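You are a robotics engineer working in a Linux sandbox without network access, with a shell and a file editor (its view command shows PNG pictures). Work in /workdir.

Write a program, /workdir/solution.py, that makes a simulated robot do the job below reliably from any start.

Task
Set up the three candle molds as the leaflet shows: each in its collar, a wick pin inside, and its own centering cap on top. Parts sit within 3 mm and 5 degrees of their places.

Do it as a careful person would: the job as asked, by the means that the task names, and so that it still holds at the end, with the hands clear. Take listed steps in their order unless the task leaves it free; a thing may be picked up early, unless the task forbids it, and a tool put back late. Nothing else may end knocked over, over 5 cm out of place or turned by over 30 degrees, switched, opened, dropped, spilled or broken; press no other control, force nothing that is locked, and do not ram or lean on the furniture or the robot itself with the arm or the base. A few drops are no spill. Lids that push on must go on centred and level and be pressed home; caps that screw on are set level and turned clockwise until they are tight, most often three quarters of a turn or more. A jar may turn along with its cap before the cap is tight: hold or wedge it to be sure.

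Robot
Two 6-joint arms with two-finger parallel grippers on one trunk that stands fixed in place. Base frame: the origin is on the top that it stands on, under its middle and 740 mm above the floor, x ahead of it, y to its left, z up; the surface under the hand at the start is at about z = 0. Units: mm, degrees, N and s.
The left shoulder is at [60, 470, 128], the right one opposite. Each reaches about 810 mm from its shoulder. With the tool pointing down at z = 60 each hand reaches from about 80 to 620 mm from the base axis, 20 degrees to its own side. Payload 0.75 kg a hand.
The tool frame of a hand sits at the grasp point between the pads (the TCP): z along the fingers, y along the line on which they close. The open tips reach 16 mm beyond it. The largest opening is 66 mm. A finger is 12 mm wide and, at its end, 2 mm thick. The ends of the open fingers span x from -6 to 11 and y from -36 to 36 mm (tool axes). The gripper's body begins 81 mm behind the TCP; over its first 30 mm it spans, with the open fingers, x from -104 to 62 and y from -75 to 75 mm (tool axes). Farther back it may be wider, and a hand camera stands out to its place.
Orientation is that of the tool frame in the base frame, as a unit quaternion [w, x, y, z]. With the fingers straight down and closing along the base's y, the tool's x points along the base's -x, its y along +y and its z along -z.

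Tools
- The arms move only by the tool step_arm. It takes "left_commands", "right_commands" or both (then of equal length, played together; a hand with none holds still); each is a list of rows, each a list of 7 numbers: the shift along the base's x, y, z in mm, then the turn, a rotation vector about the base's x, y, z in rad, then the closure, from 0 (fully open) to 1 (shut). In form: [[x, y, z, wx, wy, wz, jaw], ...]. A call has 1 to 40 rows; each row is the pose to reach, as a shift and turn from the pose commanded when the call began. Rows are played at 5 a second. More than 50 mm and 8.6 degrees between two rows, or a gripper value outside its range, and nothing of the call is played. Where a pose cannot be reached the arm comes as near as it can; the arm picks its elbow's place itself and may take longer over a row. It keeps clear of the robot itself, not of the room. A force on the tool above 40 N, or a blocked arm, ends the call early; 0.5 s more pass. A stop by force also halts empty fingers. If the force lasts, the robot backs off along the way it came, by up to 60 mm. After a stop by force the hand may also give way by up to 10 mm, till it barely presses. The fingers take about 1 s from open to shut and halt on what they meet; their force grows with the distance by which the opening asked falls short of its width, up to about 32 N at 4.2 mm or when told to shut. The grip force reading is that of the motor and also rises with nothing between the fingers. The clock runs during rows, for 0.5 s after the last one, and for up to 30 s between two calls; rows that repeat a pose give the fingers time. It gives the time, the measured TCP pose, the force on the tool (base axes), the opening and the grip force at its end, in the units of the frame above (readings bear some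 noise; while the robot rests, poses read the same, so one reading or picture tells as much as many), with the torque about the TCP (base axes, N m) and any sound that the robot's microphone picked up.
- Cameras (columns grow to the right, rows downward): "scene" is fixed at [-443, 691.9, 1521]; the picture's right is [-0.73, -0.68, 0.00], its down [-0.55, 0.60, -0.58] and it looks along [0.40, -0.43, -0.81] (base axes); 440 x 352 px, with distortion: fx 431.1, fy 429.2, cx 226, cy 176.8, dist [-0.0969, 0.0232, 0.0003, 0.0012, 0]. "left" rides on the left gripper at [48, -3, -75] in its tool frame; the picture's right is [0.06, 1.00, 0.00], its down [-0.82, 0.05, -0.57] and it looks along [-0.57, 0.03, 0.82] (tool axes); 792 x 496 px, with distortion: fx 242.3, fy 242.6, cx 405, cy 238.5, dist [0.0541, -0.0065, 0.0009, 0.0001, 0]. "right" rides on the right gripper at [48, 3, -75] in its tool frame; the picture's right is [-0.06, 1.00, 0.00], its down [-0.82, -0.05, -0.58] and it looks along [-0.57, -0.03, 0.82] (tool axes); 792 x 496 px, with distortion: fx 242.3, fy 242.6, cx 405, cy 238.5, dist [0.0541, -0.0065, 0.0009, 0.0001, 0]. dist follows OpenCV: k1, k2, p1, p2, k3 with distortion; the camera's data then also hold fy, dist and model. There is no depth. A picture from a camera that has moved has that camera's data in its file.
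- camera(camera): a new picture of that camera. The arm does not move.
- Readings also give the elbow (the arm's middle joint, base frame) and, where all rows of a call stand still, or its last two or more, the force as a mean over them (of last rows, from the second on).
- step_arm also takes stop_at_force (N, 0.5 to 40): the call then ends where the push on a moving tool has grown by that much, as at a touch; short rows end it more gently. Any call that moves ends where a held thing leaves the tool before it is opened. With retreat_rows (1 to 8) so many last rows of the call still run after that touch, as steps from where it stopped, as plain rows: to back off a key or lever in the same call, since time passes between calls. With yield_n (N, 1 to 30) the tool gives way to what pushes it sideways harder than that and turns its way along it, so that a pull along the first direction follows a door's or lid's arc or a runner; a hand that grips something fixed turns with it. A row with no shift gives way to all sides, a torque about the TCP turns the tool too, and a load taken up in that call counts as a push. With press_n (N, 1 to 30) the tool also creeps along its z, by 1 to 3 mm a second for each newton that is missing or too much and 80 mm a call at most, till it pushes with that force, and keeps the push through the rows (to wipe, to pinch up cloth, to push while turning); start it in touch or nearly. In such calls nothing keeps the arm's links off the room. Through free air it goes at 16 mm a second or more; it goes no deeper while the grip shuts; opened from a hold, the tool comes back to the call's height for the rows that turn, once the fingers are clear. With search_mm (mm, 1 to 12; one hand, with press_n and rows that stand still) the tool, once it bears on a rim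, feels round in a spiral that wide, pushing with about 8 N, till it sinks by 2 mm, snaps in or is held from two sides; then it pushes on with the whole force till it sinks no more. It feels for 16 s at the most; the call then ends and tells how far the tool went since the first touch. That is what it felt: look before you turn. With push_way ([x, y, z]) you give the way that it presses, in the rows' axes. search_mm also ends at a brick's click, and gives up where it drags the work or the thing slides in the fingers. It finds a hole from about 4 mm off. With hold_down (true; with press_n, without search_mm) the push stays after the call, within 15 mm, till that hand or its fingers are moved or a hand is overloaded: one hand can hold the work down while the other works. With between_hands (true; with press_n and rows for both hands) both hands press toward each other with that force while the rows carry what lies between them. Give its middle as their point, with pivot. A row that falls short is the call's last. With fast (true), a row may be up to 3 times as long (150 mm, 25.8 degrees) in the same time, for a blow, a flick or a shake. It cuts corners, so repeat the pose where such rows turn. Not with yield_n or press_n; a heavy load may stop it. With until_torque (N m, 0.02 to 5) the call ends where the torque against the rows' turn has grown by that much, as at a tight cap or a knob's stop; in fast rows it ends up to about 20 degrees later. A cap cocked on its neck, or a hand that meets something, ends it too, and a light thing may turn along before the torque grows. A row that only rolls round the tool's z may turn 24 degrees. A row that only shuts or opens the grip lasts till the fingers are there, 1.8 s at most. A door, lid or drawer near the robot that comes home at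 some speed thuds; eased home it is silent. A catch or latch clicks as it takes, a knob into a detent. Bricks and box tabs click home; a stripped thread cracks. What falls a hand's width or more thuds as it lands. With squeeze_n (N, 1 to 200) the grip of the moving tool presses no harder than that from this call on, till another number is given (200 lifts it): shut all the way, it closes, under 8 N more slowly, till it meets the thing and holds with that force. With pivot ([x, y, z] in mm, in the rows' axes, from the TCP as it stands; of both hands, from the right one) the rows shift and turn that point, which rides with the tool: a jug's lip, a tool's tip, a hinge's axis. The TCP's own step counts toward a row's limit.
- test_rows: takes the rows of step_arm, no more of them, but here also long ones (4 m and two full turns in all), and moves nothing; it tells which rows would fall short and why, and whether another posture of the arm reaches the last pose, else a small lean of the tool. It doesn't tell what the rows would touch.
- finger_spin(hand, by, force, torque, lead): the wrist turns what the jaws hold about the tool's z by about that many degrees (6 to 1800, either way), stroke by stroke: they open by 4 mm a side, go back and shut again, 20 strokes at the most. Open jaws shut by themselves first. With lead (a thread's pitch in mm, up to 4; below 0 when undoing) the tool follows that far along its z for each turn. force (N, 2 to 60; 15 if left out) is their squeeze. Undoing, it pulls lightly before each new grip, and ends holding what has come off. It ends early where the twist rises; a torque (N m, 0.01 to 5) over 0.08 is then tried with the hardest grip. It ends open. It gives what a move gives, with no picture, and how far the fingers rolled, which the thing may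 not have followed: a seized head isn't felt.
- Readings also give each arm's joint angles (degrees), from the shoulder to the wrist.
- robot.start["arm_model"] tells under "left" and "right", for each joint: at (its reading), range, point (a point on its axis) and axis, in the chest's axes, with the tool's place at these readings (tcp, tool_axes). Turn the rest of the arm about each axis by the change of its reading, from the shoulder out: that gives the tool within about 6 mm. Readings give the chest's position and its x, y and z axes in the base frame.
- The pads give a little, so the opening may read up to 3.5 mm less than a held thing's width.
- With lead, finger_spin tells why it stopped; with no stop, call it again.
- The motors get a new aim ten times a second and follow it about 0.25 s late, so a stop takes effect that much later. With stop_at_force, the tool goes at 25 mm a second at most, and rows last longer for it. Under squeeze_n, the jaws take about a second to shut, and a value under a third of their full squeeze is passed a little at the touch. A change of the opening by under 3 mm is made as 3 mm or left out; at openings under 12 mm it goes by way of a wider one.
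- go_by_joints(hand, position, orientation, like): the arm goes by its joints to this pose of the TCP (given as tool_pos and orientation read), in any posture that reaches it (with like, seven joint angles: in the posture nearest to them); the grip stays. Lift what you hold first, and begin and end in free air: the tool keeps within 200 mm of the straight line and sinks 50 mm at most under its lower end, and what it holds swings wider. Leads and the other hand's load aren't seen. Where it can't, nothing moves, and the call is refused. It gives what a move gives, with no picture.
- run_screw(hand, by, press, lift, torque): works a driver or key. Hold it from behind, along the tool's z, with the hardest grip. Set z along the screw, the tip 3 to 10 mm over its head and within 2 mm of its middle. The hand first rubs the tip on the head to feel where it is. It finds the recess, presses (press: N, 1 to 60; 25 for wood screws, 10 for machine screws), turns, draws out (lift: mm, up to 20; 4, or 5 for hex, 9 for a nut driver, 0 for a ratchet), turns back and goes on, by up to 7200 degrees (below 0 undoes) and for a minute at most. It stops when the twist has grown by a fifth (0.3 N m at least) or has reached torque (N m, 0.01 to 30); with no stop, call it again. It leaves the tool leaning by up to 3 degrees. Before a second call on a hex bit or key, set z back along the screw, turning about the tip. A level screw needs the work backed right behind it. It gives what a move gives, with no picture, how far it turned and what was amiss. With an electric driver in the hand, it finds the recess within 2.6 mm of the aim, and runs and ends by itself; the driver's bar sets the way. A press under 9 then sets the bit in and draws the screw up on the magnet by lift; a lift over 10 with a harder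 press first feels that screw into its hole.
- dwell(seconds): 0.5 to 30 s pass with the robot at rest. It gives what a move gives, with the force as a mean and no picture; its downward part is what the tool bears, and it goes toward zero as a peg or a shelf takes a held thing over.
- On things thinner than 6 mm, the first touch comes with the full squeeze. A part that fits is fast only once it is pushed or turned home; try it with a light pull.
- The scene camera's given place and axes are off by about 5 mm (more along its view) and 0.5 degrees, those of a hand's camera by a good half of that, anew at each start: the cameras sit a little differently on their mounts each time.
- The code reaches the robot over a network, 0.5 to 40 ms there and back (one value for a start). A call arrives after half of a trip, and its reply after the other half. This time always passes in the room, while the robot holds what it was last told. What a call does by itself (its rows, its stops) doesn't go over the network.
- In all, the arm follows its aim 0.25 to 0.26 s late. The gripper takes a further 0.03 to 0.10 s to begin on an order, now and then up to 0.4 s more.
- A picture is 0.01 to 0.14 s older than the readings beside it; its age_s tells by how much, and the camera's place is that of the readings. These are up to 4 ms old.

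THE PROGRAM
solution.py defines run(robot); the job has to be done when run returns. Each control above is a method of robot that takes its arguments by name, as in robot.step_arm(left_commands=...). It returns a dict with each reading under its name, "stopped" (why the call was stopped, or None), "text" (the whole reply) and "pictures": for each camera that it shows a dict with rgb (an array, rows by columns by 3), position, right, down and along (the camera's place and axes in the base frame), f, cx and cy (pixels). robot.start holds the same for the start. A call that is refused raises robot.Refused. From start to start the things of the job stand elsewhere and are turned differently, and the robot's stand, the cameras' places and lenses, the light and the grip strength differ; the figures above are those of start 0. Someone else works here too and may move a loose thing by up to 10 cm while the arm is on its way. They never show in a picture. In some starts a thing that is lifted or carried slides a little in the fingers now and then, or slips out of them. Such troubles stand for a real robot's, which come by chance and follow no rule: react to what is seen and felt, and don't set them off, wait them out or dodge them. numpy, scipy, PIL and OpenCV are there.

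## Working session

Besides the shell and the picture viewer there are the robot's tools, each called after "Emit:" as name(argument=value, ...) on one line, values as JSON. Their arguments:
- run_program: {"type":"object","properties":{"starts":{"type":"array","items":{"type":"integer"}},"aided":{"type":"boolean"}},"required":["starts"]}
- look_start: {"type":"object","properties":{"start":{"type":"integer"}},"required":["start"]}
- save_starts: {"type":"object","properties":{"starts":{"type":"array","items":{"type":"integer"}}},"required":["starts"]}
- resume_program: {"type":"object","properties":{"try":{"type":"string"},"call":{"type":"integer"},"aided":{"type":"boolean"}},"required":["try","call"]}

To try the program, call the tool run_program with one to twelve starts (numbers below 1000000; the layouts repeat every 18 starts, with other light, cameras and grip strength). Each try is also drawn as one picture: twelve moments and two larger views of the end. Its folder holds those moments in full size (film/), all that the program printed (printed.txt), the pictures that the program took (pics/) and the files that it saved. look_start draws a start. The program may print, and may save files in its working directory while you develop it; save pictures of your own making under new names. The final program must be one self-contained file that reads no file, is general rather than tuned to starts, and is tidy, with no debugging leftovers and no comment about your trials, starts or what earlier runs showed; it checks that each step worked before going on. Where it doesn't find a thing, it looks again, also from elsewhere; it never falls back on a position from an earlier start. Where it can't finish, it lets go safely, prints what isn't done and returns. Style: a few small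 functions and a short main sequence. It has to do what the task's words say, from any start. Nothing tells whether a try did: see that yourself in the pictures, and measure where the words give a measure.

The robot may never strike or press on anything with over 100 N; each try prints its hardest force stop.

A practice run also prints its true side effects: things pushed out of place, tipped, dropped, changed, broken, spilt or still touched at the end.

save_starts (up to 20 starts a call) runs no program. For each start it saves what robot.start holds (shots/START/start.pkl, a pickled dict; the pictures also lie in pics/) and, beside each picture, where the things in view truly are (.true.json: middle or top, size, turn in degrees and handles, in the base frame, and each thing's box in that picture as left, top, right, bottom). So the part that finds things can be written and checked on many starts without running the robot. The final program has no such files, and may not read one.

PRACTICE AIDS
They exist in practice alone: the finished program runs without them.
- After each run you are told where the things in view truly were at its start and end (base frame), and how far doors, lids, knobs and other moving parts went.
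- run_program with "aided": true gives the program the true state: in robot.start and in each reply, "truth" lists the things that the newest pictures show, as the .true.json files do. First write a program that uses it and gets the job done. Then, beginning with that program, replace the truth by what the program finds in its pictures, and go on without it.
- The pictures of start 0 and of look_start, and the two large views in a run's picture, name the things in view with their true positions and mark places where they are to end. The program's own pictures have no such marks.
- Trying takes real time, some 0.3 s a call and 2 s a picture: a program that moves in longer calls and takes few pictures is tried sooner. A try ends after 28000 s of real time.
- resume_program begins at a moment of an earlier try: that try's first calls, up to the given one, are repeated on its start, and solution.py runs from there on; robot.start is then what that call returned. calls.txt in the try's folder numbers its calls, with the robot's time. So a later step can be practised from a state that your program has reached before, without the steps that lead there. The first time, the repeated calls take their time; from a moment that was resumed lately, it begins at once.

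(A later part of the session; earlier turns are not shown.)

View /workdir/tmp/a.png

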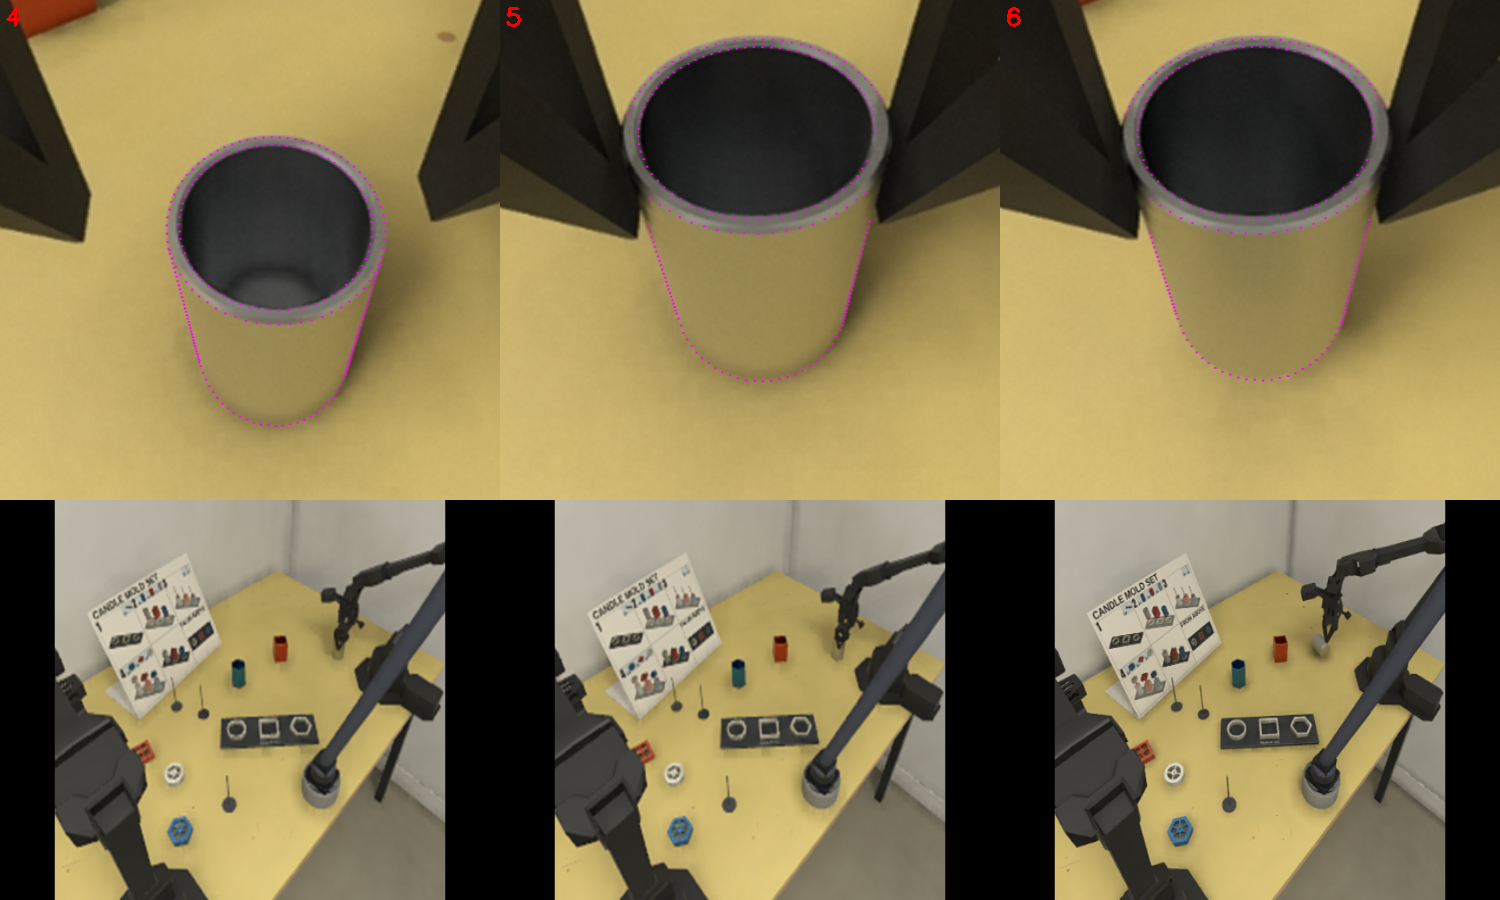

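```bash
cd /workdir; ls; ls runs; wc -l src/*
```

```text
__pycache__
build.sh
cal1.py
cal2.py
cal3.py
cal4.py
cal5.py
cal6.py
dev.py
devlib.py
devtools.py
exp1.py
exp2.py
lay.py
layouts.txt
pics
reach.py
runs
shots
show.py
solution.py
src
start0
t1.py
tmp
vis0.py
002_start1
003_start0
004_start1
005_start1
006_start4
  199 src/a_base.py
  184 src/b_vision.py
  157 src/c_arm.py
  109 src/d_plan.py
  151 src/e_job.py
  800 total
```

```bash
cd /workdir; cat src/a_base.py src/b_vision.py
```

```text
"""Set up three candle molds: molds into their collars, wick pins into the molds, caps on top.

Parts are found by colour, then measured by fitting their edges in the hand cameras' pictures.
Each fit also corrects the arm's joint readings, which steer the last millimetres.
Lengths are in mm and angles in degrees. Poses are 4 x 4 matrices.
"""
from dataclasses import dataclass, field
from itertools import product

import cv2
import numpy as np
from numpy.linalg import inv, norm
from scipy.ndimage import gaussian_filter1d
from scipy.spatial.transform import Rotation


class Trouble(Exception):
    """A step did not work."""


# ---------------------------------------------------------------- poses

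def pose(place=(0, 0, 0), turn=(0, 0, 0)):
    """The pose at a place, turned by a rotation vector."""
    matrix = np.eye(4)
    matrix[:3, :3] = cv2.Rodrigues(np.radians(np.array(turn, float)))[0]
    matrix[:3, 3] = place
    return matrix


def from_axes(place, axes):
    matrix = pose(place)
    matrix[:3, :3] = Rotation.from_matrix(np.transpose(axes)).as_matrix()
    return matrix


def spin(yaw):
    return pose(turn=(0, 0, yaw))


def rise(height):
    return pose((0, 0, height))


def nudge(step):
    return pose(step[:3], step[3:])


def as_step(matrix):
    return np.r_[matrix[:3, 3], Rotation.from_matrix(matrix[:3, :3]).as_rotvec(degrees=True)]


def gap(start, end):
    """Shift and turn from one pose to another, in base axes."""
    return np.r_[end[:3, 3] - start[:3, 3], as_step(end @ inv(start))[3:]]


def apply(matrix, points):
    return np.asarray(points, float) @ matrix[:3, :3].T + matrix[:3, 3]


def heading(matrix):
    return np.degrees(np.arctan2(matrix[1, 0], matrix[0, 0]))


def lean(matrix):
    """The angle between a pose's z axis and the vertical."""
    return np.degrees(np.arccos(np.clip(matrix[2, 2], -1, 1)))


def wrap(angle, period=360):
    return (angle + period / 2) % period - period / 2


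# ---------------------------------------------------------------- the parts

SIDES = {"round": 24, "square": 4, "hexagon": 6}
COLLAR_X = {"round": -100, "square": 0, "hexagon": 100}
WIDTH = {"mold": 46, "pin": 38, "cap": 55}
HEIGHT = {"plate": 21, "mold": 66, "pin": 101, "cap": 16}
FACE_Z = {"plate": 12, "mold": 66, "pin": 1, "cap": 16}
PLATE_SIZE = np.array([149.3, 49.4, 10])
ROD = 3.5
FINGER_EDGES = np.array([[[4.3, 0, 16.5], [-1.7, 0, 16.6]],
                         [[-1.7, 0, 16.6], [-25.7, 6.65, -49]],
                         [[8, 2.2, 16.6], [16.5, 19.8, -25.1]]])
FINGER_HULL = np.array([[8, 0, 16.6], [8, 2.5, 16.6], [-1.7, 0, 16.6], [16.5, 19.8, -25.1],
                        [24, 8, -48], [24, 70, -48], [-10, 70, -66], [-34, 8.5, -72]])


@dataclass(eq=False)
class Thing:
    """A part, with its origin in the middle of its underside."""
    kind: str
    shape: str = "round"
    pose: np.ndarray = None
    seat: str = None

    def __str__(self):
        return f"{self.shape} {self.kind}" if self.kind in ("mold", "cap") else self.kind


def ring(shape, width, z, x=0):
    """The corners of a level outline that measures `width` across its flats."""
    count = SIDES[shape]
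    angles = (np.arange(count) + 0.5 * (shape == "square")) * 2 * np.pi / count
    radius = width / 2 / np.cos(np.pi / count * (0.8 if shape == "round" else 1))
    return np.c_[x + radius * np.cos(angles), radius * np.sin(angles), np.full(count, z)]


def plate_corners(z, margin=0):
    corners = np.array([[1, 1], [-1, 1], [-1, -1], [1, -1]]) * (PLATE_SIZE[:2] + margin)
    return np.c_[corners, np.full(4, z)]


def loop(corners):
    return np.stack([corners, np.roll(corners, -1, 0)], 1)


def facing(corners, eye):
    """Which walls of an upright prism face the eye."""
    side = np.roll(corners, -1, 0) - corners
    return side[:, 1] * (eye[0] - corners[:, 0]) > side[:, 0] * (eye[1] - corners[:, 1])


def prism(shape, width, low, high, eye, x=0):
    """The outer edges of an upright prism that the eye sees."""
    bottom, top = ring(shape, width, low, x), ring(shape, width, high, x)
    front = facing(bottom, eye)
    upright = front ^ np.roll(front, 1) if shape == "round" else front | np.roll(front, 1)
    return [loop(top), loop(bottom)[front], np.stack([bottom, top], 1)[upright]]


def far_side(corners, eye):
    return loop(corners)[~facing(corners, eye)]


def plate_edges(_, eye):
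    foot = plate_corners(0)
    edges = [far_side(plate_corners(PLATE_SIZE[2]), eye), loop(foot)[facing(foot, eye)]]
    for shape, x in COLLAR_X.items():
        edges += prism(shape, 58.2, 10, 21, eye, x)
        edges += [loop(ring(shape, 50.8, 21, x)), far_side(ring(shape, 47.1, 10, x), eye)]
    return edges


def mold_edges(shape, eye):
    return prism(shape, 46, 0, 66, eye) + [loop(ring(shape, 40.9, 66))]


def pin_edges(_, eye):
    across = np.array([-eye[1], eye[0], 0]) / max(norm(eye[:2]), 1e-6)
    profile = [(ROD / 2, 6), (ROD / 2, 93), (0.5, 101)]
    flanks = [np.array([side * r * across + (0, 0, z) for r, z in profile]) for side in (-1, 1)]
    foot = ring("round", 38, 0)
    return [far_side(foot + (0, 0, 2), eye), loop(foot)[facing(foot, eye)]] + [
        loop(flank)[:2] for flank in flanks]


def cap_edges(shape, eye):
    spoke = np.array([[[9, y, 16], [18, y, 16]] for y in (-1.5, 1.5)])
    angles = range(30, 360, 60) if shape == "hexagon" else range(0, 360, 90)
    return prism(shape, 54.8, 0, 16, eye) + [apply(spin(angle), spoke) for angle in angles] + [
        loop(ring(shape, 39, 16)), far_side(ring(shape, 39, 10), eye),
        loop(ring("round", 15, 16)), loop(ring("round", 4.7, 16)[::3])]


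def both_fingers(points, opening):
    return [(points + (0, opening / 2, 0)) * (1, side, 1) for side in (-1, 1)]


EDGES = {"plate": plate_edges, "mold": mold_edges, "pin": pin_edges, "cap": cap_edges,
         "fingers": lambda opening, eye: both_fingers(FINGER_EDGES, opening)}


def edge_points(thing, eye, spacing):
    """Points along the edges of a thing that the eye sees, and the edges' directions."""
    edges = np.concatenate(EDGES[thing.kind](thing.shape, eye))
    spans = edges[:, 1] - edges[:, 0]
    lengths = norm(spans, axis=1)
    counts = np.maximum(np.rint(lengths / (spacing * np.where(lengths > 95, 2, 1))), 1).astype(int)
    owner = np.repeat(np.arange(len(edges)), counts)
    shares = (np.arange(len(owner)) - (np.cumsum(counts) - counts)[owner] + 0.5) / counts[owner]
    return edges[owner, 0] + shares[:, None] * spans[owner], (spans / lengths[:, None])[owner]


def hulls(thing):
    """Convex point sets, in the base frame, that enclose a thing."""
    if thing.kind == "plate":
        sets = [np.r_[plate_corners(0), plate_corners(21)]]
    elif thing.kind == "pin":
        sets = [np.r_[ring("round", width, 0), ring("round", width, z)]
                for width, z in ((38, 2), (ROD, 101))]
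    else:
        sets = [np.concatenate([ring(thing.shape, WIDTH[thing.kind], z)
                                for z in (0, HEIGHT[thing.kind])])]
    return [apply(thing.pose, points) for points in sets]


# ---------------------------------------------------------------- seeing

def sample(image, pixels):
    pixels = np.clip(pixels, -1e4, 1e4).astype(np.float32)
    return cv2.remap(image, pixels[..., 0], pixels[..., 1], cv2.INTER_LINEAR)


def ramp(value, low, high):
    return np.clip((value - low) / (high - low), 0, 1)


class View:
    """One picture of a hand camera, its colours taken relative to the table's."""

    def __init__(self, hand, shot):
        self.hand, self.shot = hand, shot
        self.joints, self.opening = hand.joints, hand.opening
        rgb = cv2.GaussianBlur(shot["rgb"].astype(np.float32), (0, 0), 0.8) + 4
        red, green, blue = np.moveaxis(rgb, 2, 0)
        yellow = (blue < 0.75 * green) & (abs(np.log(red / green) - 0.12) < 0.2) & (green > 70)
        table = np.median(rgb[yellow], axis=0) if yellow.sum() > 500 else np.array([190, 170, 100])
        self.rgb = rgb / table.astype(np.float32)
        rgb *= 170 / table[1]
        self.slopes = [cv2.Sobel(rgb, -1, *axis, scale=1 / 8) for axis in ((1, 0), (0, 1))]

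    @property
    def pose(self):
        return self.hand.true_pose(self.joints) @ self.hand.eye

    def project(self, points):
        """The pixels of points that are given in the camera's frame."""
        shot = self.shot
        k1, k2, p1, p2 = shot["dist"][:4]
        depth = np.maximum(points[..., 2], 1e-2)
        x, y = points[..., 0] / depth, points[..., 1] / depth
        square = np.minimum(x * x + y * y, 5)
        gain = 1 + k1 * square + k2 * square ** 2 + 2 * p1 * np.clip(y, -3, 3) + 2 * p2 * np.clip(x, -3, 3)
        return np.stack([shot["f"] * (x * gain + p2 * square) + shot["cx"],
                         shot["fy"] * (y * gain + p1 * square) + shot["cy"]], -1)

    def clear(self, things=(), fingers=True):
        """A mask of the pixels that neither the fingers nor these things cover."""
        sets = [apply(inv(self.pose), points) for thing in things for points in hulls(thing)]
        if fingers:
            sets += [apply(inv(self.hand.eye), points)
                     for points in both_fingers(FINGER_HULL, self.opening)]
        mask = np.ones(self.rgb.shape[:2], np.float32)
        for points in sets:
            if points[:, 2].min() > 1:
                pixels = np.clip(self.project(points), -9000, 9000).astype(np.int32)
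                cv2.fillConvexPoly(mask, cv2.convexHull(pixels), 0)
        return cv2.erode(mask, np.ones((7, 7)), borderValue=0)

    def colour(self, thing):
        """Per pixel: 1 for the thing's colour, -1 for the table's, else 0."""
        red, green, blue = np.moveaxis(np.log(self.rgb), 2, 0)
        warm, cool = red - green, blue - green
        table = ramp(np.hypot(warm, cool), 0.33, 0.2) * ramp(green, -1.3, -0.9)
        own = {"square": ramp(warm, 0.25, 0.45), "hexagon": ramp(warm, -0.28, -0.45),
               "round": ramp(cool, 0.2, 0.35) * ramp(abs(warm + 0.1), 0.32, 0.2)}[thing.shape]
        if thing.shape == "round":
            own = own * (ramp(green, -0.45, -0.15) if thing.kind == "cap" else ramp(green, -1.8, -1.4))
        return own - table


def stencil(thing, yaw, cell):
    """Weights on a level grid: positive on the thing's top face and negative beside it."""
    if thing.kind == "plate":
        layers = [(plate_corners(0, 24), -1), (plate_corners(0, 4), 0), (plate_corners(0), 1)]
    else:
        width = WIDTH[thing.kind]
        rings = [(width + 16, -1), (width + 3, 0), (width, 1)] + [(39, 0)] * (thing.kind == "cap")
        layers = [(ring(thing.shape, size, 0), weight) for size, weight in rings]
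    half = int(norm(layers[0][0], axis=1).max() / cell) + 1
    grid = np.zeros((2 * half + 1, 2 * half + 1), np.float32)
    for corners, weight in layers:
        cells = apply(spin(yaw), corners)[:, :2] / cell + half
        cv2.fillConvexPoly(grid, np.rint(cells * 16).astype(np.int32), weight, shift=4)
    return (grid > 0) / np.float32(2 * (grid > 0).sum()) - (grid < 0) / np.float32(2 * (grid < 0).sum())


def candidates(view, thing, middle, span, count):
    """The places on the table, near `middle`, whose colours look most like the thing."""
    cell = 4 if thing.kind == "plate" else 1.5
    xs, ys = (np.arange(centre - span, centre + span, cell) for centre in middle[:2])
    plane = np.stack(np.broadcast_arrays(xs, ys[:, None], FACE_Z[thing.kind]), -1)
    top = sample(view.colour(thing) * view.clear(), view.project(apply(inv(view.pose), plane)))
    period = 180 if thing.kind == "plate" else {"round": 1, "square": 90, "hexagon": 60}[thing.shape]
    yaws = np.arange(0, period, 5 if thing.kind == "plate" else 7.5)
    scores = np.array([cv2.filter2D(top, -1, stencil(thing, yaw, cell), borderType=cv2.BORDER_CONSTANT)
                       for yaw in yaws])
    best, found = scores.max(0), []
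    while len(found) < count and best.max() > 0.4:
        row, column = np.unravel_index(best.argmax(), best.shape)
        place = pose((xs[column], ys[row], 0), (0, 0, yaws[scores[:, row, column].argmax()]))
        found.append((float(best[row, column]), place))
        cv2.circle(best, (int(column), int(row)), int((150 if thing.kind == "plate" else 35) / cell), 0, -1)
    return found


def trace(view, thing, frame, mask, spacing):
    """The thing's unhidden edge pixels, their normals and their motion along these per step.

    `frame` is the pose, in the camera's frame, of the middle of the thing's top face.
    """
    face = rise(FACE_Z.get(thing.kind, 0))
    points, directions = edge_points(thing, (face @ inv(frame))[:3, 3], spacing)
    points = points - face[:3, 3]
    pixels = view.project(apply(frame, points))
    along = view.project(apply(frame, points + 0.1 * directions)) - pixels
    normals = along[:, ::-1] * (-1, 1) / (norm(along, axis=1, keepdims=True) + 1e-9)
    moved = view.project(np.array([apply(frame @ nudge(step), points) for step in np.eye(6) / 100]))
    motion = 100 * ((moved - pixels) * normals).sum(2).T
    seen = (sample(mask, pixels[None])[0] > 0.9) & (norm(along, axis=1) > 0.015)
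    return pixels[seen], normals[seen], motion[seen], seen.mean()


def strength(view, pixels, normals, offsets, mask):
    """How strong an edge of the right direction is at these offsets from each pixel."""
    spots = pixels[:, None] + offsets[:, None] * normals[:, None]
    dx, dy = (sample(slope, spots) for slope in view.slopes)
    nx, ny = normals[:, 0, None, None], normals[:, 1, None, None]
    across, along = norm(dx * nx + dy * ny, axis=2), norm(dy * nx - dx * ny, axis=2)
    return np.maximum(across - along, 0) * sample(mask, spots)


def search(view, thing, frame, mask, doubt, rng):
    """A cross-entropy search, within the doubt, for the pose that lies on the most edges."""
    pixels, normals, motion, _ = trace(view, thing, frame, mask, 5 if thing.kind == "plate" else 2)
    if len(pixels) < 20:
        return frame
    reach = int(np.clip(3 * np.percentile(norm(motion * doubt, axis=1), 90), 6, 60))
    edges = strength(view, pixels, normals, np.arange(-reach, reach + 0.1, 0.5), mask)
    edges = edges / (edges + 8)
    mean, spread = np.zeros(6), np.diag(doubt ** 2)
    for _ in range(11):
        blur = np.median(np.sqrt((motion @ spread * motion).sum(1)))
        soft = gaussian_filter1d(edges, max(blur / 2, 0.5), axis=1, mode="constant")
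        soft[:, [0, -1]] = 0
        steps = rng.multivariate_normal(mean, spread, 800)
        columns = np.clip(2 * (steps @ motion.T + reach) + 0.5, 0, 4 * reach).astype(int)
        scores = soft[np.arange(len(soft)), columns].sum(1) - ((steps / doubt) ** 2).sum(1)
        elite = steps[np.argsort(-scores)[:40]]
        mean, spread = elite.mean(0), 0.7 * np.cov(elite.T) + 0.3 * spread
    return frame @ nudge(mean)


def polish(view, thing, frame, mask, guess, doubt):
    """Robust least squares on the nearest edges; also gives the share of edges that fit."""
    prior = np.diag(2 / doubt ** 2)
    for reach in (2.5, 2, 1.5, 1.5):
        pixels, normals, motion, seen = trace(view, thing, frame, mask, 3 if thing.kind == "plate" else 1.5)
        if len(pixels) < 30:
            return frame, 0
        offsets = np.arange(-reach, reach + 0.1, 0.125)
        edges = strength(view, pixels, normals, offsets, mask)
        errors, peaks = offsets[edges.argmax(1)], edges.max(1)
        trust = (abs(errors) < reach) * peaks ** 2 / (peaks ** 2 + 16)
        drift, step = as_step(inv(guess) @ frame), np.zeros(6)
        for _ in range(4):
            weights = trust / (1 + ((errors - motion @ step) / 0.6) ** 2)
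            step = np.linalg.solve(motion.T * weights @ motion + prior,
                                   motion.T * weights @ errors - prior @ drift)
        frame = frame @ nudge(step)
    return frame, weights.mean() * min(1, 3 * seen)


def fit(view, thing, guess, doubt, mask, tries=2):
    """The thing's pose in the base frame as the picture has it, and the fit's quality.

    `doubt` tells how far the guess may be off: sideways, in height, in lean and in yaw.
    """
    doubt = np.array(doubt, float)[[0, 0, 1, 2, 2, 3]]
    face, rng = rise(FACE_Z.get(thing.kind, 0)), np.random.default_rng(0)
    guess = inv(view.pose) @ guess @ face
    results = []
    for _ in range(tries):
        frame = search(view, thing, guess, mask, doubt, rng)
        frame = search(view, thing, frame, mask, np.minimum(doubt, (1, 1, 2, 1, 1, 1.5)), rng)
        results.append(polish(view, thing, frame, mask, guess, doubt))
    frame, quality = max(results, key=lambda result: result[1])
    return view.pose @ frame @ inv(face), quality
```

```bash
cd /workdir; cat src/c_arm.py src/d_plan.py
```

```text
# ---------------------------------------------------------------- the arms

DOWN = pose(turn=(0, 180, 0))
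OPEN = 66
DEAD_BAND = np.array([0.15, 0.7, 0.4, 0.05, 0.15, 0.1])
JOINT_DOUBT = np.array([0.3, 0.8, 0.8, 2.5, 2.5, 1.0])
JOINT_TOLERANCE = np.array([0.025, 0.06, 0.05, 0.08, 0.08, 0.25])


class Hand:
    """One arm, its gripper and its camera.

    `joints` are the six angles as read, `aim` as commanded, and `offsets` what has to be added to
    the reading for the true angles. `lead` holds, for either way, how far a joint's command has to
    be ahead to overcome its friction.
    """

    def __init__(self, robot, name):
        self.robot, self.name, self.side = robot, name, 1 if name == "left" else -1
        model, start = robot.start["arm_model"][name], robot.start
        marks = np.array([model["point"][1], model["point"][3], model["point"][5], model["tcp"]])
        self.shoulder = marks[0] + start["chest position"]
        self.upper, self.fore, self.tool = norm(np.diff(marks, axis=0), axis=1)
        tool = from_axes(start[name + "_tool_pos"], model["tool_axes"])
        self.mount = self.eye = inv(tool) @ camera_pose(start["pictures"][name])
        self.joints = self.aim = self.inverse(tool)
        self.opening, self.jaw = start[name + "_width"], 0.0
        self.offsets, self.lead = np.zeros(6), np.array([-DEAD_BAND, DEAD_BAND])
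        self.load = self.grip = None

    def forward(self, joints):
        azimuth, lift, bend = joints[:3]
        wrist = pose()
        wrist[:3, :3] = Rotation.from_euler("XYX", joints[3:], degrees=True).as_matrix()
        return (pose(self.shoulder, (0, 0, azimuth)) @ pose(turn=(0, -lift, 0))
                @ pose((self.upper, 0, 0), (0, bend, 0)) @ pose((self.fore, 0, 0)) @ wrist
                @ pose((self.tool, 0, 0), (0, 90, 0)))

    def stretch(self, tool):
        """From the shoulder to the wrist."""
        return tool[:3, 3] - self.tool * tool[:3, 2] - self.shoulder

    def inverse(self, tool):
        x, y, z = reach = self.stretch(tool)
        cosine = (reach @ reach - self.upper ** 2 - self.fore ** 2) / (2 * self.upper * self.fore)
        bend = np.arccos(np.clip(cosine, -1, 0.999))
        lift = np.arctan2(z, np.hypot(x, y)) + np.arctan2(self.fore * np.sin(bend),
                                                         self.upper + self.fore * np.cos(bend))
        azimuth, lift, bend = np.degrees([np.arctan2(y, x), lift, bend])
        wrist = inv(spin(azimuth) @ pose(turn=(0, bend - lift, 0))) @ tool @ pose(turn=(0, -90, 0))
        return np.r_[azimuth, lift, bend, Rotation.from_matrix(wrist[:3, :3]).as_euler("XYX", degrees=True)]

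    def true_pose(self, joints):
        return self.forward(joints + self.offsets)

    @property
    def pose(self):
        return self.true_pose(self.joints)

    def read(self, reply):
        w, x, y, z = reply[self.name + "_orientation"]
        turn = Rotation.from_quat((x, y, z, w)).as_rotvec(degrees=True)
        self.joints = self.inverse(pose(reply[self.name + "_tool_pos"], turn))
        self.opening = reply[self.name + "_width"]

    def look(self):
        shot = self.robot.camera(camera=self.name)["pictures"][self.name]
        self.joints = self.inverse(camera_pose(shot) @ inv(self.mount))
        return View(self, shot)

    def calibrate_camera(self, view):
        """Find how the camera sits on its mount from the fingers in its picture."""
        fingers = Thing("fingers", view.opening)
        tool, quality = fit(view, fingers, self.true_pose(view.joints), (2.5, 3, 0.25, 0.25),
                            view.clear(fingers=False), tries=5)
        if quality > 0.6:
            self.eye = inv(tool) @ view.pose
        return quality > 0.6

    def level(self, view, seen, height=0):
        """Change the offsets so that a thing that was seen stands upright at its known height."""
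        in_camera = inv(view.pose) @ seen

        def error(offsets):
            standing = self.forward(view.joints + offsets) @ self.eye @ in_camera
            return np.r_[standing[2, 3] - height, standing[:2, 2]]

        for _ in range(3):
            now = error(self.offsets)
            slopes = np.array([error(self.offsets + step) - now for step in np.diag(JOINT_DOUBT) / 100])
            self.offsets = self.offsets - JOINT_DOUBT * (np.linalg.pinv(100 * slopes.T) @ now)
        return view.pose @ in_camera

    def play(self, aims):
        """Command these joint angles, one set per row."""
        for first in range(0, len(aims), 36):
            start, part = self.forward(self.aim), aims[first:first + 36]
            steps = [gap(start, self.forward(aim)) for aim in part]
            rows = [[*step[:3].tolist(), *np.radians(step[3:]).tolist(), self.jaw] for step in steps]
            reply = self.robot.step_arm(**{self.name + "_commands": rows})
            self.read(reply)
            self.aim = part[-1]
            if reply["stopped"]:
                self.aim = self.joints
                raise Trouble(f"the {self.name} arm stopped: {reply['stopped']}")

    def follow(self, path, learn=True):
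        """Go through these true tool poses, each joint's command ahead by its friction."""
        aims, reached, aim = [], self.joints, self.aim
        for tool in path:
            goal = self.inverse(tool) - self.offsets
            moving, upward = abs(goal - reached) > JOINT_TOLERANCE, goal > reached
            aim = np.where(moving, goal + np.where(upward, self.lead[1], self.lead[0]), aim)
            reached = np.where(moving, goal, reached)
            aims.append(aim)
        self.play(aims)
        if learn:
            lead = np.clip(self.aim - self.joints, -4 * DEAD_BAND - 0.3, 4 * DEAD_BAND + 0.3)
            self.lead = np.where([moving & ~upward, moving & upward], lead, self.lead)

    def move(self, *goals, pace=30, learn=False):
        """Move through these tool poses at `pace` mm per row."""
        starts = (self.pose, *goals)
        self.follow([tool for start, goal in zip(starts, goals) for tool in self.between(start, goal, pace)], learn)

    def between(self, start, goal, pace):
        """Poses that ease the wrist along a straight line while the tool turns the way it can."""
        step, swing = gap(start, goal), self.inverse(goal) - self.inverse(start)
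        yaw = heading(goal) - heading(start)
        yaw = swing[0] - swing[5] + wrap(yaw - swing[0] + swing[5])
        tip = as_step(spin(-yaw) @ goal @ inv(start))[3:]
        count = int(1.5 * max(norm(step[:3]) / pace, (abs(yaw) + norm(tip)) / min(7, pace / 3))) + 1
        for share in np.arange(1, count + 1) / count:
            share = share * share * (3 - 2 * share)
            tool = spin(share * yaw) @ pose(turn=share * tip) @ start
            wrist = (1 - share) * self.stretch(start) + share * self.stretch(goal)
            tool[:3, 3] = self.shoulder + wrist + self.tool * tool[:3, 2]
            yield tool

    def settle(self, goal, sideways=0.3, pace=8):
        """Go to a tool pose and correct until the readings agree with it."""
        self.move(goal, pace=pace)
        for _ in range(8):
            error = gap(self.pose, goal)
            if norm(error[:2]) < sideways and abs(error[2]) < 3 * sideways and norm(error[3:]) < 1.5 * sideways:
                break
            self.follow([goal])

    def set_jaws(self, opening):
        self.jaw = 1 - opening / OPEN
        self.play([self.aim] * 3)


def camera_pose(shot):
    return from_axes(shot["position"], [shot["right"], shot["down"], shot["along"]])


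# ---------------------------------------------------------------- planning

PAD = np.array([2.7, 0, 16])
GRIP_Z = {"mold": 48, "pin": 78, "cap": 5}
SEAT_Z = {"mold": 10, "pin": 13, "cap": 66}
ENTRY_Z = {"mold": 21, "pin": 76, "cap": 114}
REACH = 596
GRIPPER_BOXES = np.array([[[-8, -42, 0], [12, 42, 16]], [[-17, -54, -25], [18, 54, 0]],
                          [[-32, -68, -60], [26, 68, -25]], [[-36, -76, -200], [36, 76, -60]],
                          [[30, -22, -115], [64, 22, -62]], [[-104, -32, -200], [-30, 32, -81]]])


def turns(thing):
    """The yaws that leave a part looking the same."""
    return range(0, 360, {"round": 15, "square": 90, "hexagon": 60}[thing.shape])


def grips(thing):
    """Tool poses, in the thing's frame, that hold it, each with its tilt."""
    for yaw, tilt in product(turns(thing), (0, 10, 20)):
        yield rise(GRIP_Z[thing.kind]) @ spin(yaw) @ pose(turn=(0, -tilt, 0)) @ DOWN @ pose(-PAD), tilt


def obstacles(things, hands):
    """Points on the things, the mast and the arms' bases."""
    posts = [((0, 0), 95, range(0, 100, 30)), ((0, 0), 55, range(100, 500, 30))]
    posts += [(hand.shoulder[:2], 140, range(0, 160, 30)) for hand in hands]
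    points = [ring("round", width, z) + (*place, 0) for place, width, levels in posts for z in levels]
    for thing in things:
        for low, high in (np.split(corners, 2) for corners in hulls(thing)):
            rim = np.linspace(high, np.roll(high, 1, 0), 1 + int(norm(high[0] - high[1]) / 12), endpoint=False)
            points += [*rim, *np.linspace(low[::3], high[::3], 6)]
    return np.concatenate(points)


def box_distance(points, low, high):
    outside = np.maximum(low - points, points - high)
    return (norm(np.maximum(outside, 0), axis=-1) + np.minimum(outside.max(-1), 0)).min()


def room(tool, points, load=None, grip=None):
    """How far the gripper, and what it holds, is from the nearest of the points."""
    free = box_distance(apply(inv(tool), points)[:, None], GRIPPER_BOXES[:, 0], GRIPPER_BOXES[:, 1])
    if load is not None:
        half = WIDTH[load.kind] * 0.58
        free = min(free, box_distance(apply(grip @ inv(tool), points), np.array([-half, -half, 0]),
                                      np.array([half, half, HEIGHT[load.kind]])))
    return free


def strain(hand, tool, lift, points):
    """The cost of working at a tool pose and of rising from it; infinite if that can't be done."""
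    far = max(norm(hand.stretch(rise(height) @ tool)) for height in (0, lift))
    if far > REACH:
        return np.inf
    azimuth, _, bend, twist, _, roll = hand.inverse(tool)
    free = room(tool, points)
    if bend > 158 or abs(roll) > 155 or free < -3:
        return np.inf
    return max(far - 560, 0) / 12 + max(25 - free, 0) ** 2 / 40 + (roll / 100) ** 2 + abs(twist) / 40


def best_landing(hand, thing, grip, goal, lift, points):
    """The cheapest of the equal ways to set a held thing on the goal: its cost and the thing's pose."""
    options = []
    for yaw in turns(thing):
        tool = goal @ spin(yaw) @ grip
        crosswise = 1 - abs(tool[:3, 1] @ goal[:3, 0])
        options.append((strain(hand, tool, lift, points) + 1.5 * crosswise, goal @ spin(yaw)))
    return min(options, key=lambda option: option[0])


def best_grip(hand, thing, goal, lift, points):
    """The cheapest grip that can take the thing and set it on the goal, and its cost."""
    options, landings = [(np.inf, None)], {}
    for grip, tilt in grips(thing):
        if tilt not in landings:
            landings[tilt] = best_landing(hand, thing, grip, goal, lift, points)[0]
        cost = landings[tilt] + (tilt / 13) ** 2
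        if cost < np.inf:
            tool = thing.pose @ grip
            change = abs(wrap(heading(tool) - heading(hand.pose))) / 300
            options.append((cost + strain(hand, tool, 35, points) + change, grip))
    return min(options, key=lambda option: option[0])


def drawn_in(hand, tool):
    """The tool pose, moved toward the shoulder as far as the arm's reach demands."""
    x, y, z = hand.stretch(tool)
    share = min(1, np.sqrt(max(REACH ** 2 - z * z, 1)) / np.hypot(x, y))
    return pose(((share - 1) * x, (share - 1) * y, 0)) @ tool


def route(hand, goal, points):
    """Tool poses that lead to the goal over the obstacles, no higher than need be."""
    start = hand.pose
    wanted = min(22, *(room(tool, points, hand.load, hand.grip) - 2 for tool in (start, goal)))
    options = []
    for height in range(60, 281, 20):
        over = [drawn_in(hand, rise(max(height - tool[2, 3], 0)) @ tool) for tool in (start, goal)]
        stops = [start, *over, goal]
        free = min(room(tool, points, hand.load, hand.grip)
                   for a, b in zip(stops, stops[1:]) for tool in hand.between(a, b, 20))
        options.append((min(free, wanted) - height / 1000, stops[1:]))
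        if free >= wanted:
            break
    return max(options, key=lambda option: option[0])[1]
```

```bash
cd /workdir; cat src/e_job.py dev.py build.sh show.py devtools.py lay.py
```

```text
# ---------------------------------------------------------------- the job

class Bench:
    """The two hands and what is known of the things on the table."""

    def __init__(self, robot):
        self.hands = [Hand(robot, name) for name in ("left", "right")]
        self.plate = Thing("plate")
        self.parts = [Thing(kind, "round" if kind == "pin" else shape)
                      for kind in ("mold", "pin", "cap") for shape in SIDES]

    def known(self, *but):
        return [thing for thing in (self.plate, *self.parts) if thing.pose is not None and thing not in but]

    def points(self, *but):
        return obstacles(self.known(*but), self.hands)

    def seat(self, kind, shape):
        return self.plate.pose @ pose((COLLAR_X[shape], 0, SEAT_Z[kind]))

    def move_plate(self, new):
        for part in self.parts:
            if part.seat:
                part.pose = new @ inv(self.plate.pose) @ part.pose
        self.plate.pose = new


def travel(bench, hand, goal):
    hand.move(*route(hand, goal, bench.points(hand.load)))


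def park(bench, hand):
    travel(bench, hand, pose(hand.shoulder * (1, 1, 0) + (290, 0, 230)) @ DOWN)


def see_load(view, hand):
    thing = hand.load
    seen, quality = fit(view, thing, hand.pose @ inv(hand.grip), (1.5, 2, 2, 1.5), view.clear())
    print("   load", quality, as_step(hand.grip @ inv(hand.pose) @ seen))
    hand.grip = inv(seen) @ hand.pose
    thing.pose = seen


def see_plate(bench, view, hand, doubt):
    cover = [part for part in bench.parts if part.seat or part is hand.load]
    seen, quality = fit(view, bench.plate, bench.plate.pose, doubt, view.clear(cover), tries=4)
    print("   plate", quality, as_step(inv(bench.plate.pose) @ seen))
    bench.move_plate(hand.level(view, seen))
    if hand.load:
        hand.load.pose = hand.pose @ inv(hand.grip)


def pick(bench, hand, thing, goal, lift):
    points = bench.points(thing)
    grip = best_grip(hand, thing, goal, lift, points)[1]
    above = HEIGHT[thing.kind] - GRIP_Z[thing.kind]
    travel(bench, hand, drawn_in(hand, rise(above + 45) @ thing.pose @ grip))
    view = hand.look()
    score, guess = candidates(view, thing, thing.pose[:3, 3], 40, 1)[0]
    if thing.kind == "cap" and thing.shape == "round":
        guess = guess @ spin(heading(thing.pose))
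    seen, quality = fit(view, thing, guess, (2, 2, 1, 4), view.clear())
    print("   first", score, quality, as_step(inv(guess) @ seen))
    thing.pose = hand.level(view, seen)
    grip = best_grip(hand, thing, goal, lift, points)[1]
    hand.settle(drawn_in(hand, rise(above + 8) @ thing.pose @ grip), 1, pace=15)
    view = hand.look()
    seen, quality = fit(view, thing, thing.pose, (2, 2, 1, 2), view.clear())
    print("   second", quality, as_step(inv(thing.pose) @ seen))
    thing.pose = hand.level(view, seen)
    hand.settle(thing.pose @ grip, 0.6)
    hand.load, hand.grip = thing, inv(thing.pose) @ hand.pose
    hand.set_jaws(0)
    hand.set_jaws(0)
    print("   closed", hand.opening, gap(hand.pose, thing.pose @ grip))
    see_load(hand.look(), hand)
    hand.move(rise(30) @ hand.pose, pace=10)
    see_load(hand.look(), hand)


def insert(bench, hand, shape):
    thing = hand.load
    lift = ENTRY_Z[thing.kind] - SEAT_Z[thing.kind]
    points = bench.points(thing, *[part for part in bench.parts if part.seat == shape])
    landing = best_landing(hand, thing, hand.grip, bench.seat(thing.kind, shape), lift + 15, points)[1]
    on_plate = inv(bench.plate.pose) @ landing
    travel(bench, hand, drawn_in(hand, rise(lift + 22) @ landing @ hand.grip))
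    view = hand.look()
    see_load(view, hand)
    see_plate(bench, view, hand, (6, 3, 1, 2))
    for _ in range(2):
        hand.settle(rise(lift + 4) @ bench.plate.pose @ on_plate @ hand.grip)
        view = hand.look()
        see_load(view, hand)
        see_plate(bench, view, hand, (1, 1, 0.5, 0.5))
        print("   off", as_step(inv(bench.plate.pose @ on_plate) @ thing.pose))
    goal = bench.plate.pose @ on_plate
    hand.settle(rise(lift + 3) @ goal @ hand.grip)
    for height in [*np.arange(lift - 1, 0, -4 if thing.kind != "pin" else -12), 0, -2, -4]:
        hand.move(rise(height) @ goal @ hand.grip, pace=4)
        print("   down", height, as_step(inv(goal) @ hand.pose @ inv(hand.grip)), hand.force)
    view = hand.look()
    see_load(view, hand)
    see_plate(bench, view, hand, (1, 1, 0.5, 0.5))
    print("   off", as_step(inv(bench.plate.pose @ on_plate) @ thing.pose))
    hand.set_jaws(OPEN)
    hand.set_jaws(OPEN)
    hand.load, thing.seat = None, shape
    hand.move(drawn_in(hand, rise(50) @ hand.pose), pace=10)
    view = hand.look()
    see_plate(bench, view, hand, (1, 1, 0.5, 0.5))
    seen, quality = fit(view, thing, thing.pose, (1, 1, 0.5, 1), view.clear())
    print("   after", quality, as_step(inv(bench.plate.pose @ on_plate) @ seen))


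def run(robot):
    np.set_printoptions(suppress=True, precision=1, linewidth=200)
    bench = Bench(robot)
    for hand in bench.hands:
        hand.calibrate_camera(View(hand, robot.start["pictures"][hand.name]))
    for t in robot.start["truth"]:
        words = t["name"].split()
        for thing in [bench.plate, *bench.parts]:
            if thing.pose is None and thing.kind == words[-1] and (words[0] in (thing.shape, "wick", "pouring")):
                thing.pose = pose((*t["centre"][:2], 0), (0, 0, t["yaw"]))
                break
    for hand in bench.hands[::-1]:
        park(bench, hand)
    for hand in bench.hands:
        travel(bench, hand, drawn_in(hand, pose(bench.plate.pose[:3, 3] + (10, 0, 170)) @ DOWN))
        view = hand.look()
        score, guess = candidates(view, bench.plate, bench.plate.pose[:3, 3], 250, 1)[0]
        seen, quality = max((fit(view, bench.plate, guess @ spin(yaw), (5, 7, 3, 3), view.clear(), 4) for yaw in (0, 180)), key=lambda r: r[1])
        bench.plate.pose = hand.level(view, seen)
        print(score, quality, as_step(bench.plate.pose), hand.offsets)
        park(bench, hand)
    for kind in ("mold", "pin", "cap"):
        for shape in SIDES:
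            goal, lift = bench.seat(kind, shape), ENTRY_Z[kind] - SEAT_Z[kind] + 15
            options = [(best_grip(hand, part, goal, lift, bench.points(part, *[p for p in bench.parts if p.seat == shape]))[0], hand, part) for hand in bench.hands for part in bench.parts
                       if part.kind == kind and not part.seat and (kind == "pin" or part.shape == shape)]
            cost, hand, part = min(options, key=lambda o: o[0])
            print(kind, shape, hand.name, cost)
            if cost == np.inf:
                continue
            for other in bench.hands:
                if other is not hand:
                    park(bench, other)
            pick(bench, hand, part, goal, lift)
            insert(bench, hand, shape)
    park(bench, hand)


# ======== dev only ========
import pickle as _pk, os as _os, copy as _cp, traceback as _tb
_fits=[]; _n=[0]; _last=[None]
_os.makedirs('ov',exist_ok=True)
_look=Hand.look; _fit=fit; _read=Hand.read; _run=run
def _l(self):
    v=_look(self); _n[0]+=1; v.n=_n[0]; v.items=[]; print('  [pic',v.n,self.name,']'); return v
Hand.look=_l
def _r(self,reply):
    _read(self,reply); self.force=reply[self.name+'_wrist_force']
    for k in reply['text'].split('\n'):
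        if 'short' in k or 'sound' in k or 'heard' in k: print('  !!',reply['t'],k)
Hand.read=_r
def fit(view,thing,guess,doubt,mask,*a,**k):
    out=_fit(view,thing,guess,doubt,mask,*a,**k)
    if hasattr(view,'n'):
        h=view.hand
        _fits.append(dict(n=view.n,hand=h.name,cam=view.pose,eye=h.eye,opening=view.opening,kind=thing.kind,shape=thing.shape,guess=guess,doubt=doubt,mask=np.packbits(mask>0),out=out,held=thing is h.load,pos=view.shot['position']))
    return out
def run(robot):
    try: _run(robot)
    except Exception: print(_tb.format_exc())
    finally: _pk.dump(_fits,open('fits.pkl','wb'))
cat src/a_base.py src/b_vision.py src/c_arm.py src/d_plan.py src/e_job.py > solution.py
[ "$1" = final ] || cat dev.py >> solution.py
python3 -m py_compile solution.py
"""show.py RUNPREFIX n1 n2 ... [-c] : overlays of logged fits (-c: crop+zoom near the fingers)"""
import sys,glob,pickle,json
exec(open('src/a_base.py').read()+open('src/b_vision.py').read()+open('src/c_arm.py').read()+open('devtools.py').read())
def pics(run):
    fs=sorted([f for f in glob.glob(run+'/pics/*.png') if not f.split('/')[-1].startswith('000_')],key=lambda f:int(f.split('/')[-1].split('_')[0]))
    return [None]+fs
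def load(f):
    s=json.load(open(f[:-4]+'.json')); s['rgb']=cv2.imread(f)[:,:,::-1].copy(); return s
class FH:
    def __init__(s,e): s.joints=None; s.opening=e['opening']; s.eye=e['eye']; s.T=e['cam']@inv(e['eye'])
    def true_pose(s,j): return s.T
if __name__=='__main__':
    run=glob.glob('runs/'+sys.argv[1]+'*')[0]; F=pickle.load(open(run+'/fits.pkl','rb')); P=pics(run); ims=[]
    crop='-c' in sys.argv; raw='-r' in sys.argv; k=2 if crop else 1
    for n in [int(a) for a in sys.argv[2:] if a[0]!='-']:
        shot=load(P[n]); im=cv2.resize(shot['rgb'][:,:,::-1],None,fx=k,fy=k,interpolation=cv2.INTER_CUBIC)
        for e in F:
            if e['n']==n and not raw:
                v=View(FH(e),shot); C=inv(v.pose)@e['out'][0]; m=np.unpackbits(e['mask'])[:496*792].reshape(496,792).astype(np.float32)
                u=v.project(apply(C,edge_points(Thing(e['kind'],e['shape']),inv(C)[:3,3],2)[0])); u=u[sample(m,u[None])[0]>.5]
                for q in (u+.5)*k-.5: cv2.circle(im,tuple(np.rint(q*16).astype(int)),8,(255,0,255) if e['out'][1]>.35 else (0,255,0),-1,cv2.LINE_AA,4)
        if crop: im=im[100:600,560:1060]
        im=im[::-1,::-1].copy(); cv2.putText(im,str(n),(5,25),0,0.8,(0,0,255),2); ims.append(im)
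    w=3 if crop else 2
    ims+=[ims[0]*0]*(-len(ims)%w)
    cv2.imwrite('tmp/a.png',np.vstack([np.hstack(ims[i:i+w]) for i in range(0,len(ims),w)]))
def draw(view, items, k=1):
    im=cv2.resize(np.ascontiguousarray(view.shot['rgb'][:,:,::-1]),None,fx=k,fy=k,interpolation=cv2.INTER_CUBIC)
    for thing,T in items:
        C=inv(view.pose)@T
        P=edge_points(thing,inv(C)[:3,3],2)[0]
        for u in (view.project(apply(C,P))+.5)*k-.5:
            if abs(u).max()<1e4: cv2.circle(im,tuple(np.rint(u*16).astype(int)),8,(255,0,255),-1,cv2.LINE_AA,4)
    return im
class FakeRobot:
    def __init__(s,start): s.start=start
import json,numpy as np
def layout(s):
    T={}
    for c in ['scene','left','right']:
        for t in json.load(open(f'/workdir/shots/{s%18}/pics/000_{c}.true.json'))['things']: T[(t['name'],tuple(t['centre']))]=t
    return list(T.values())
```

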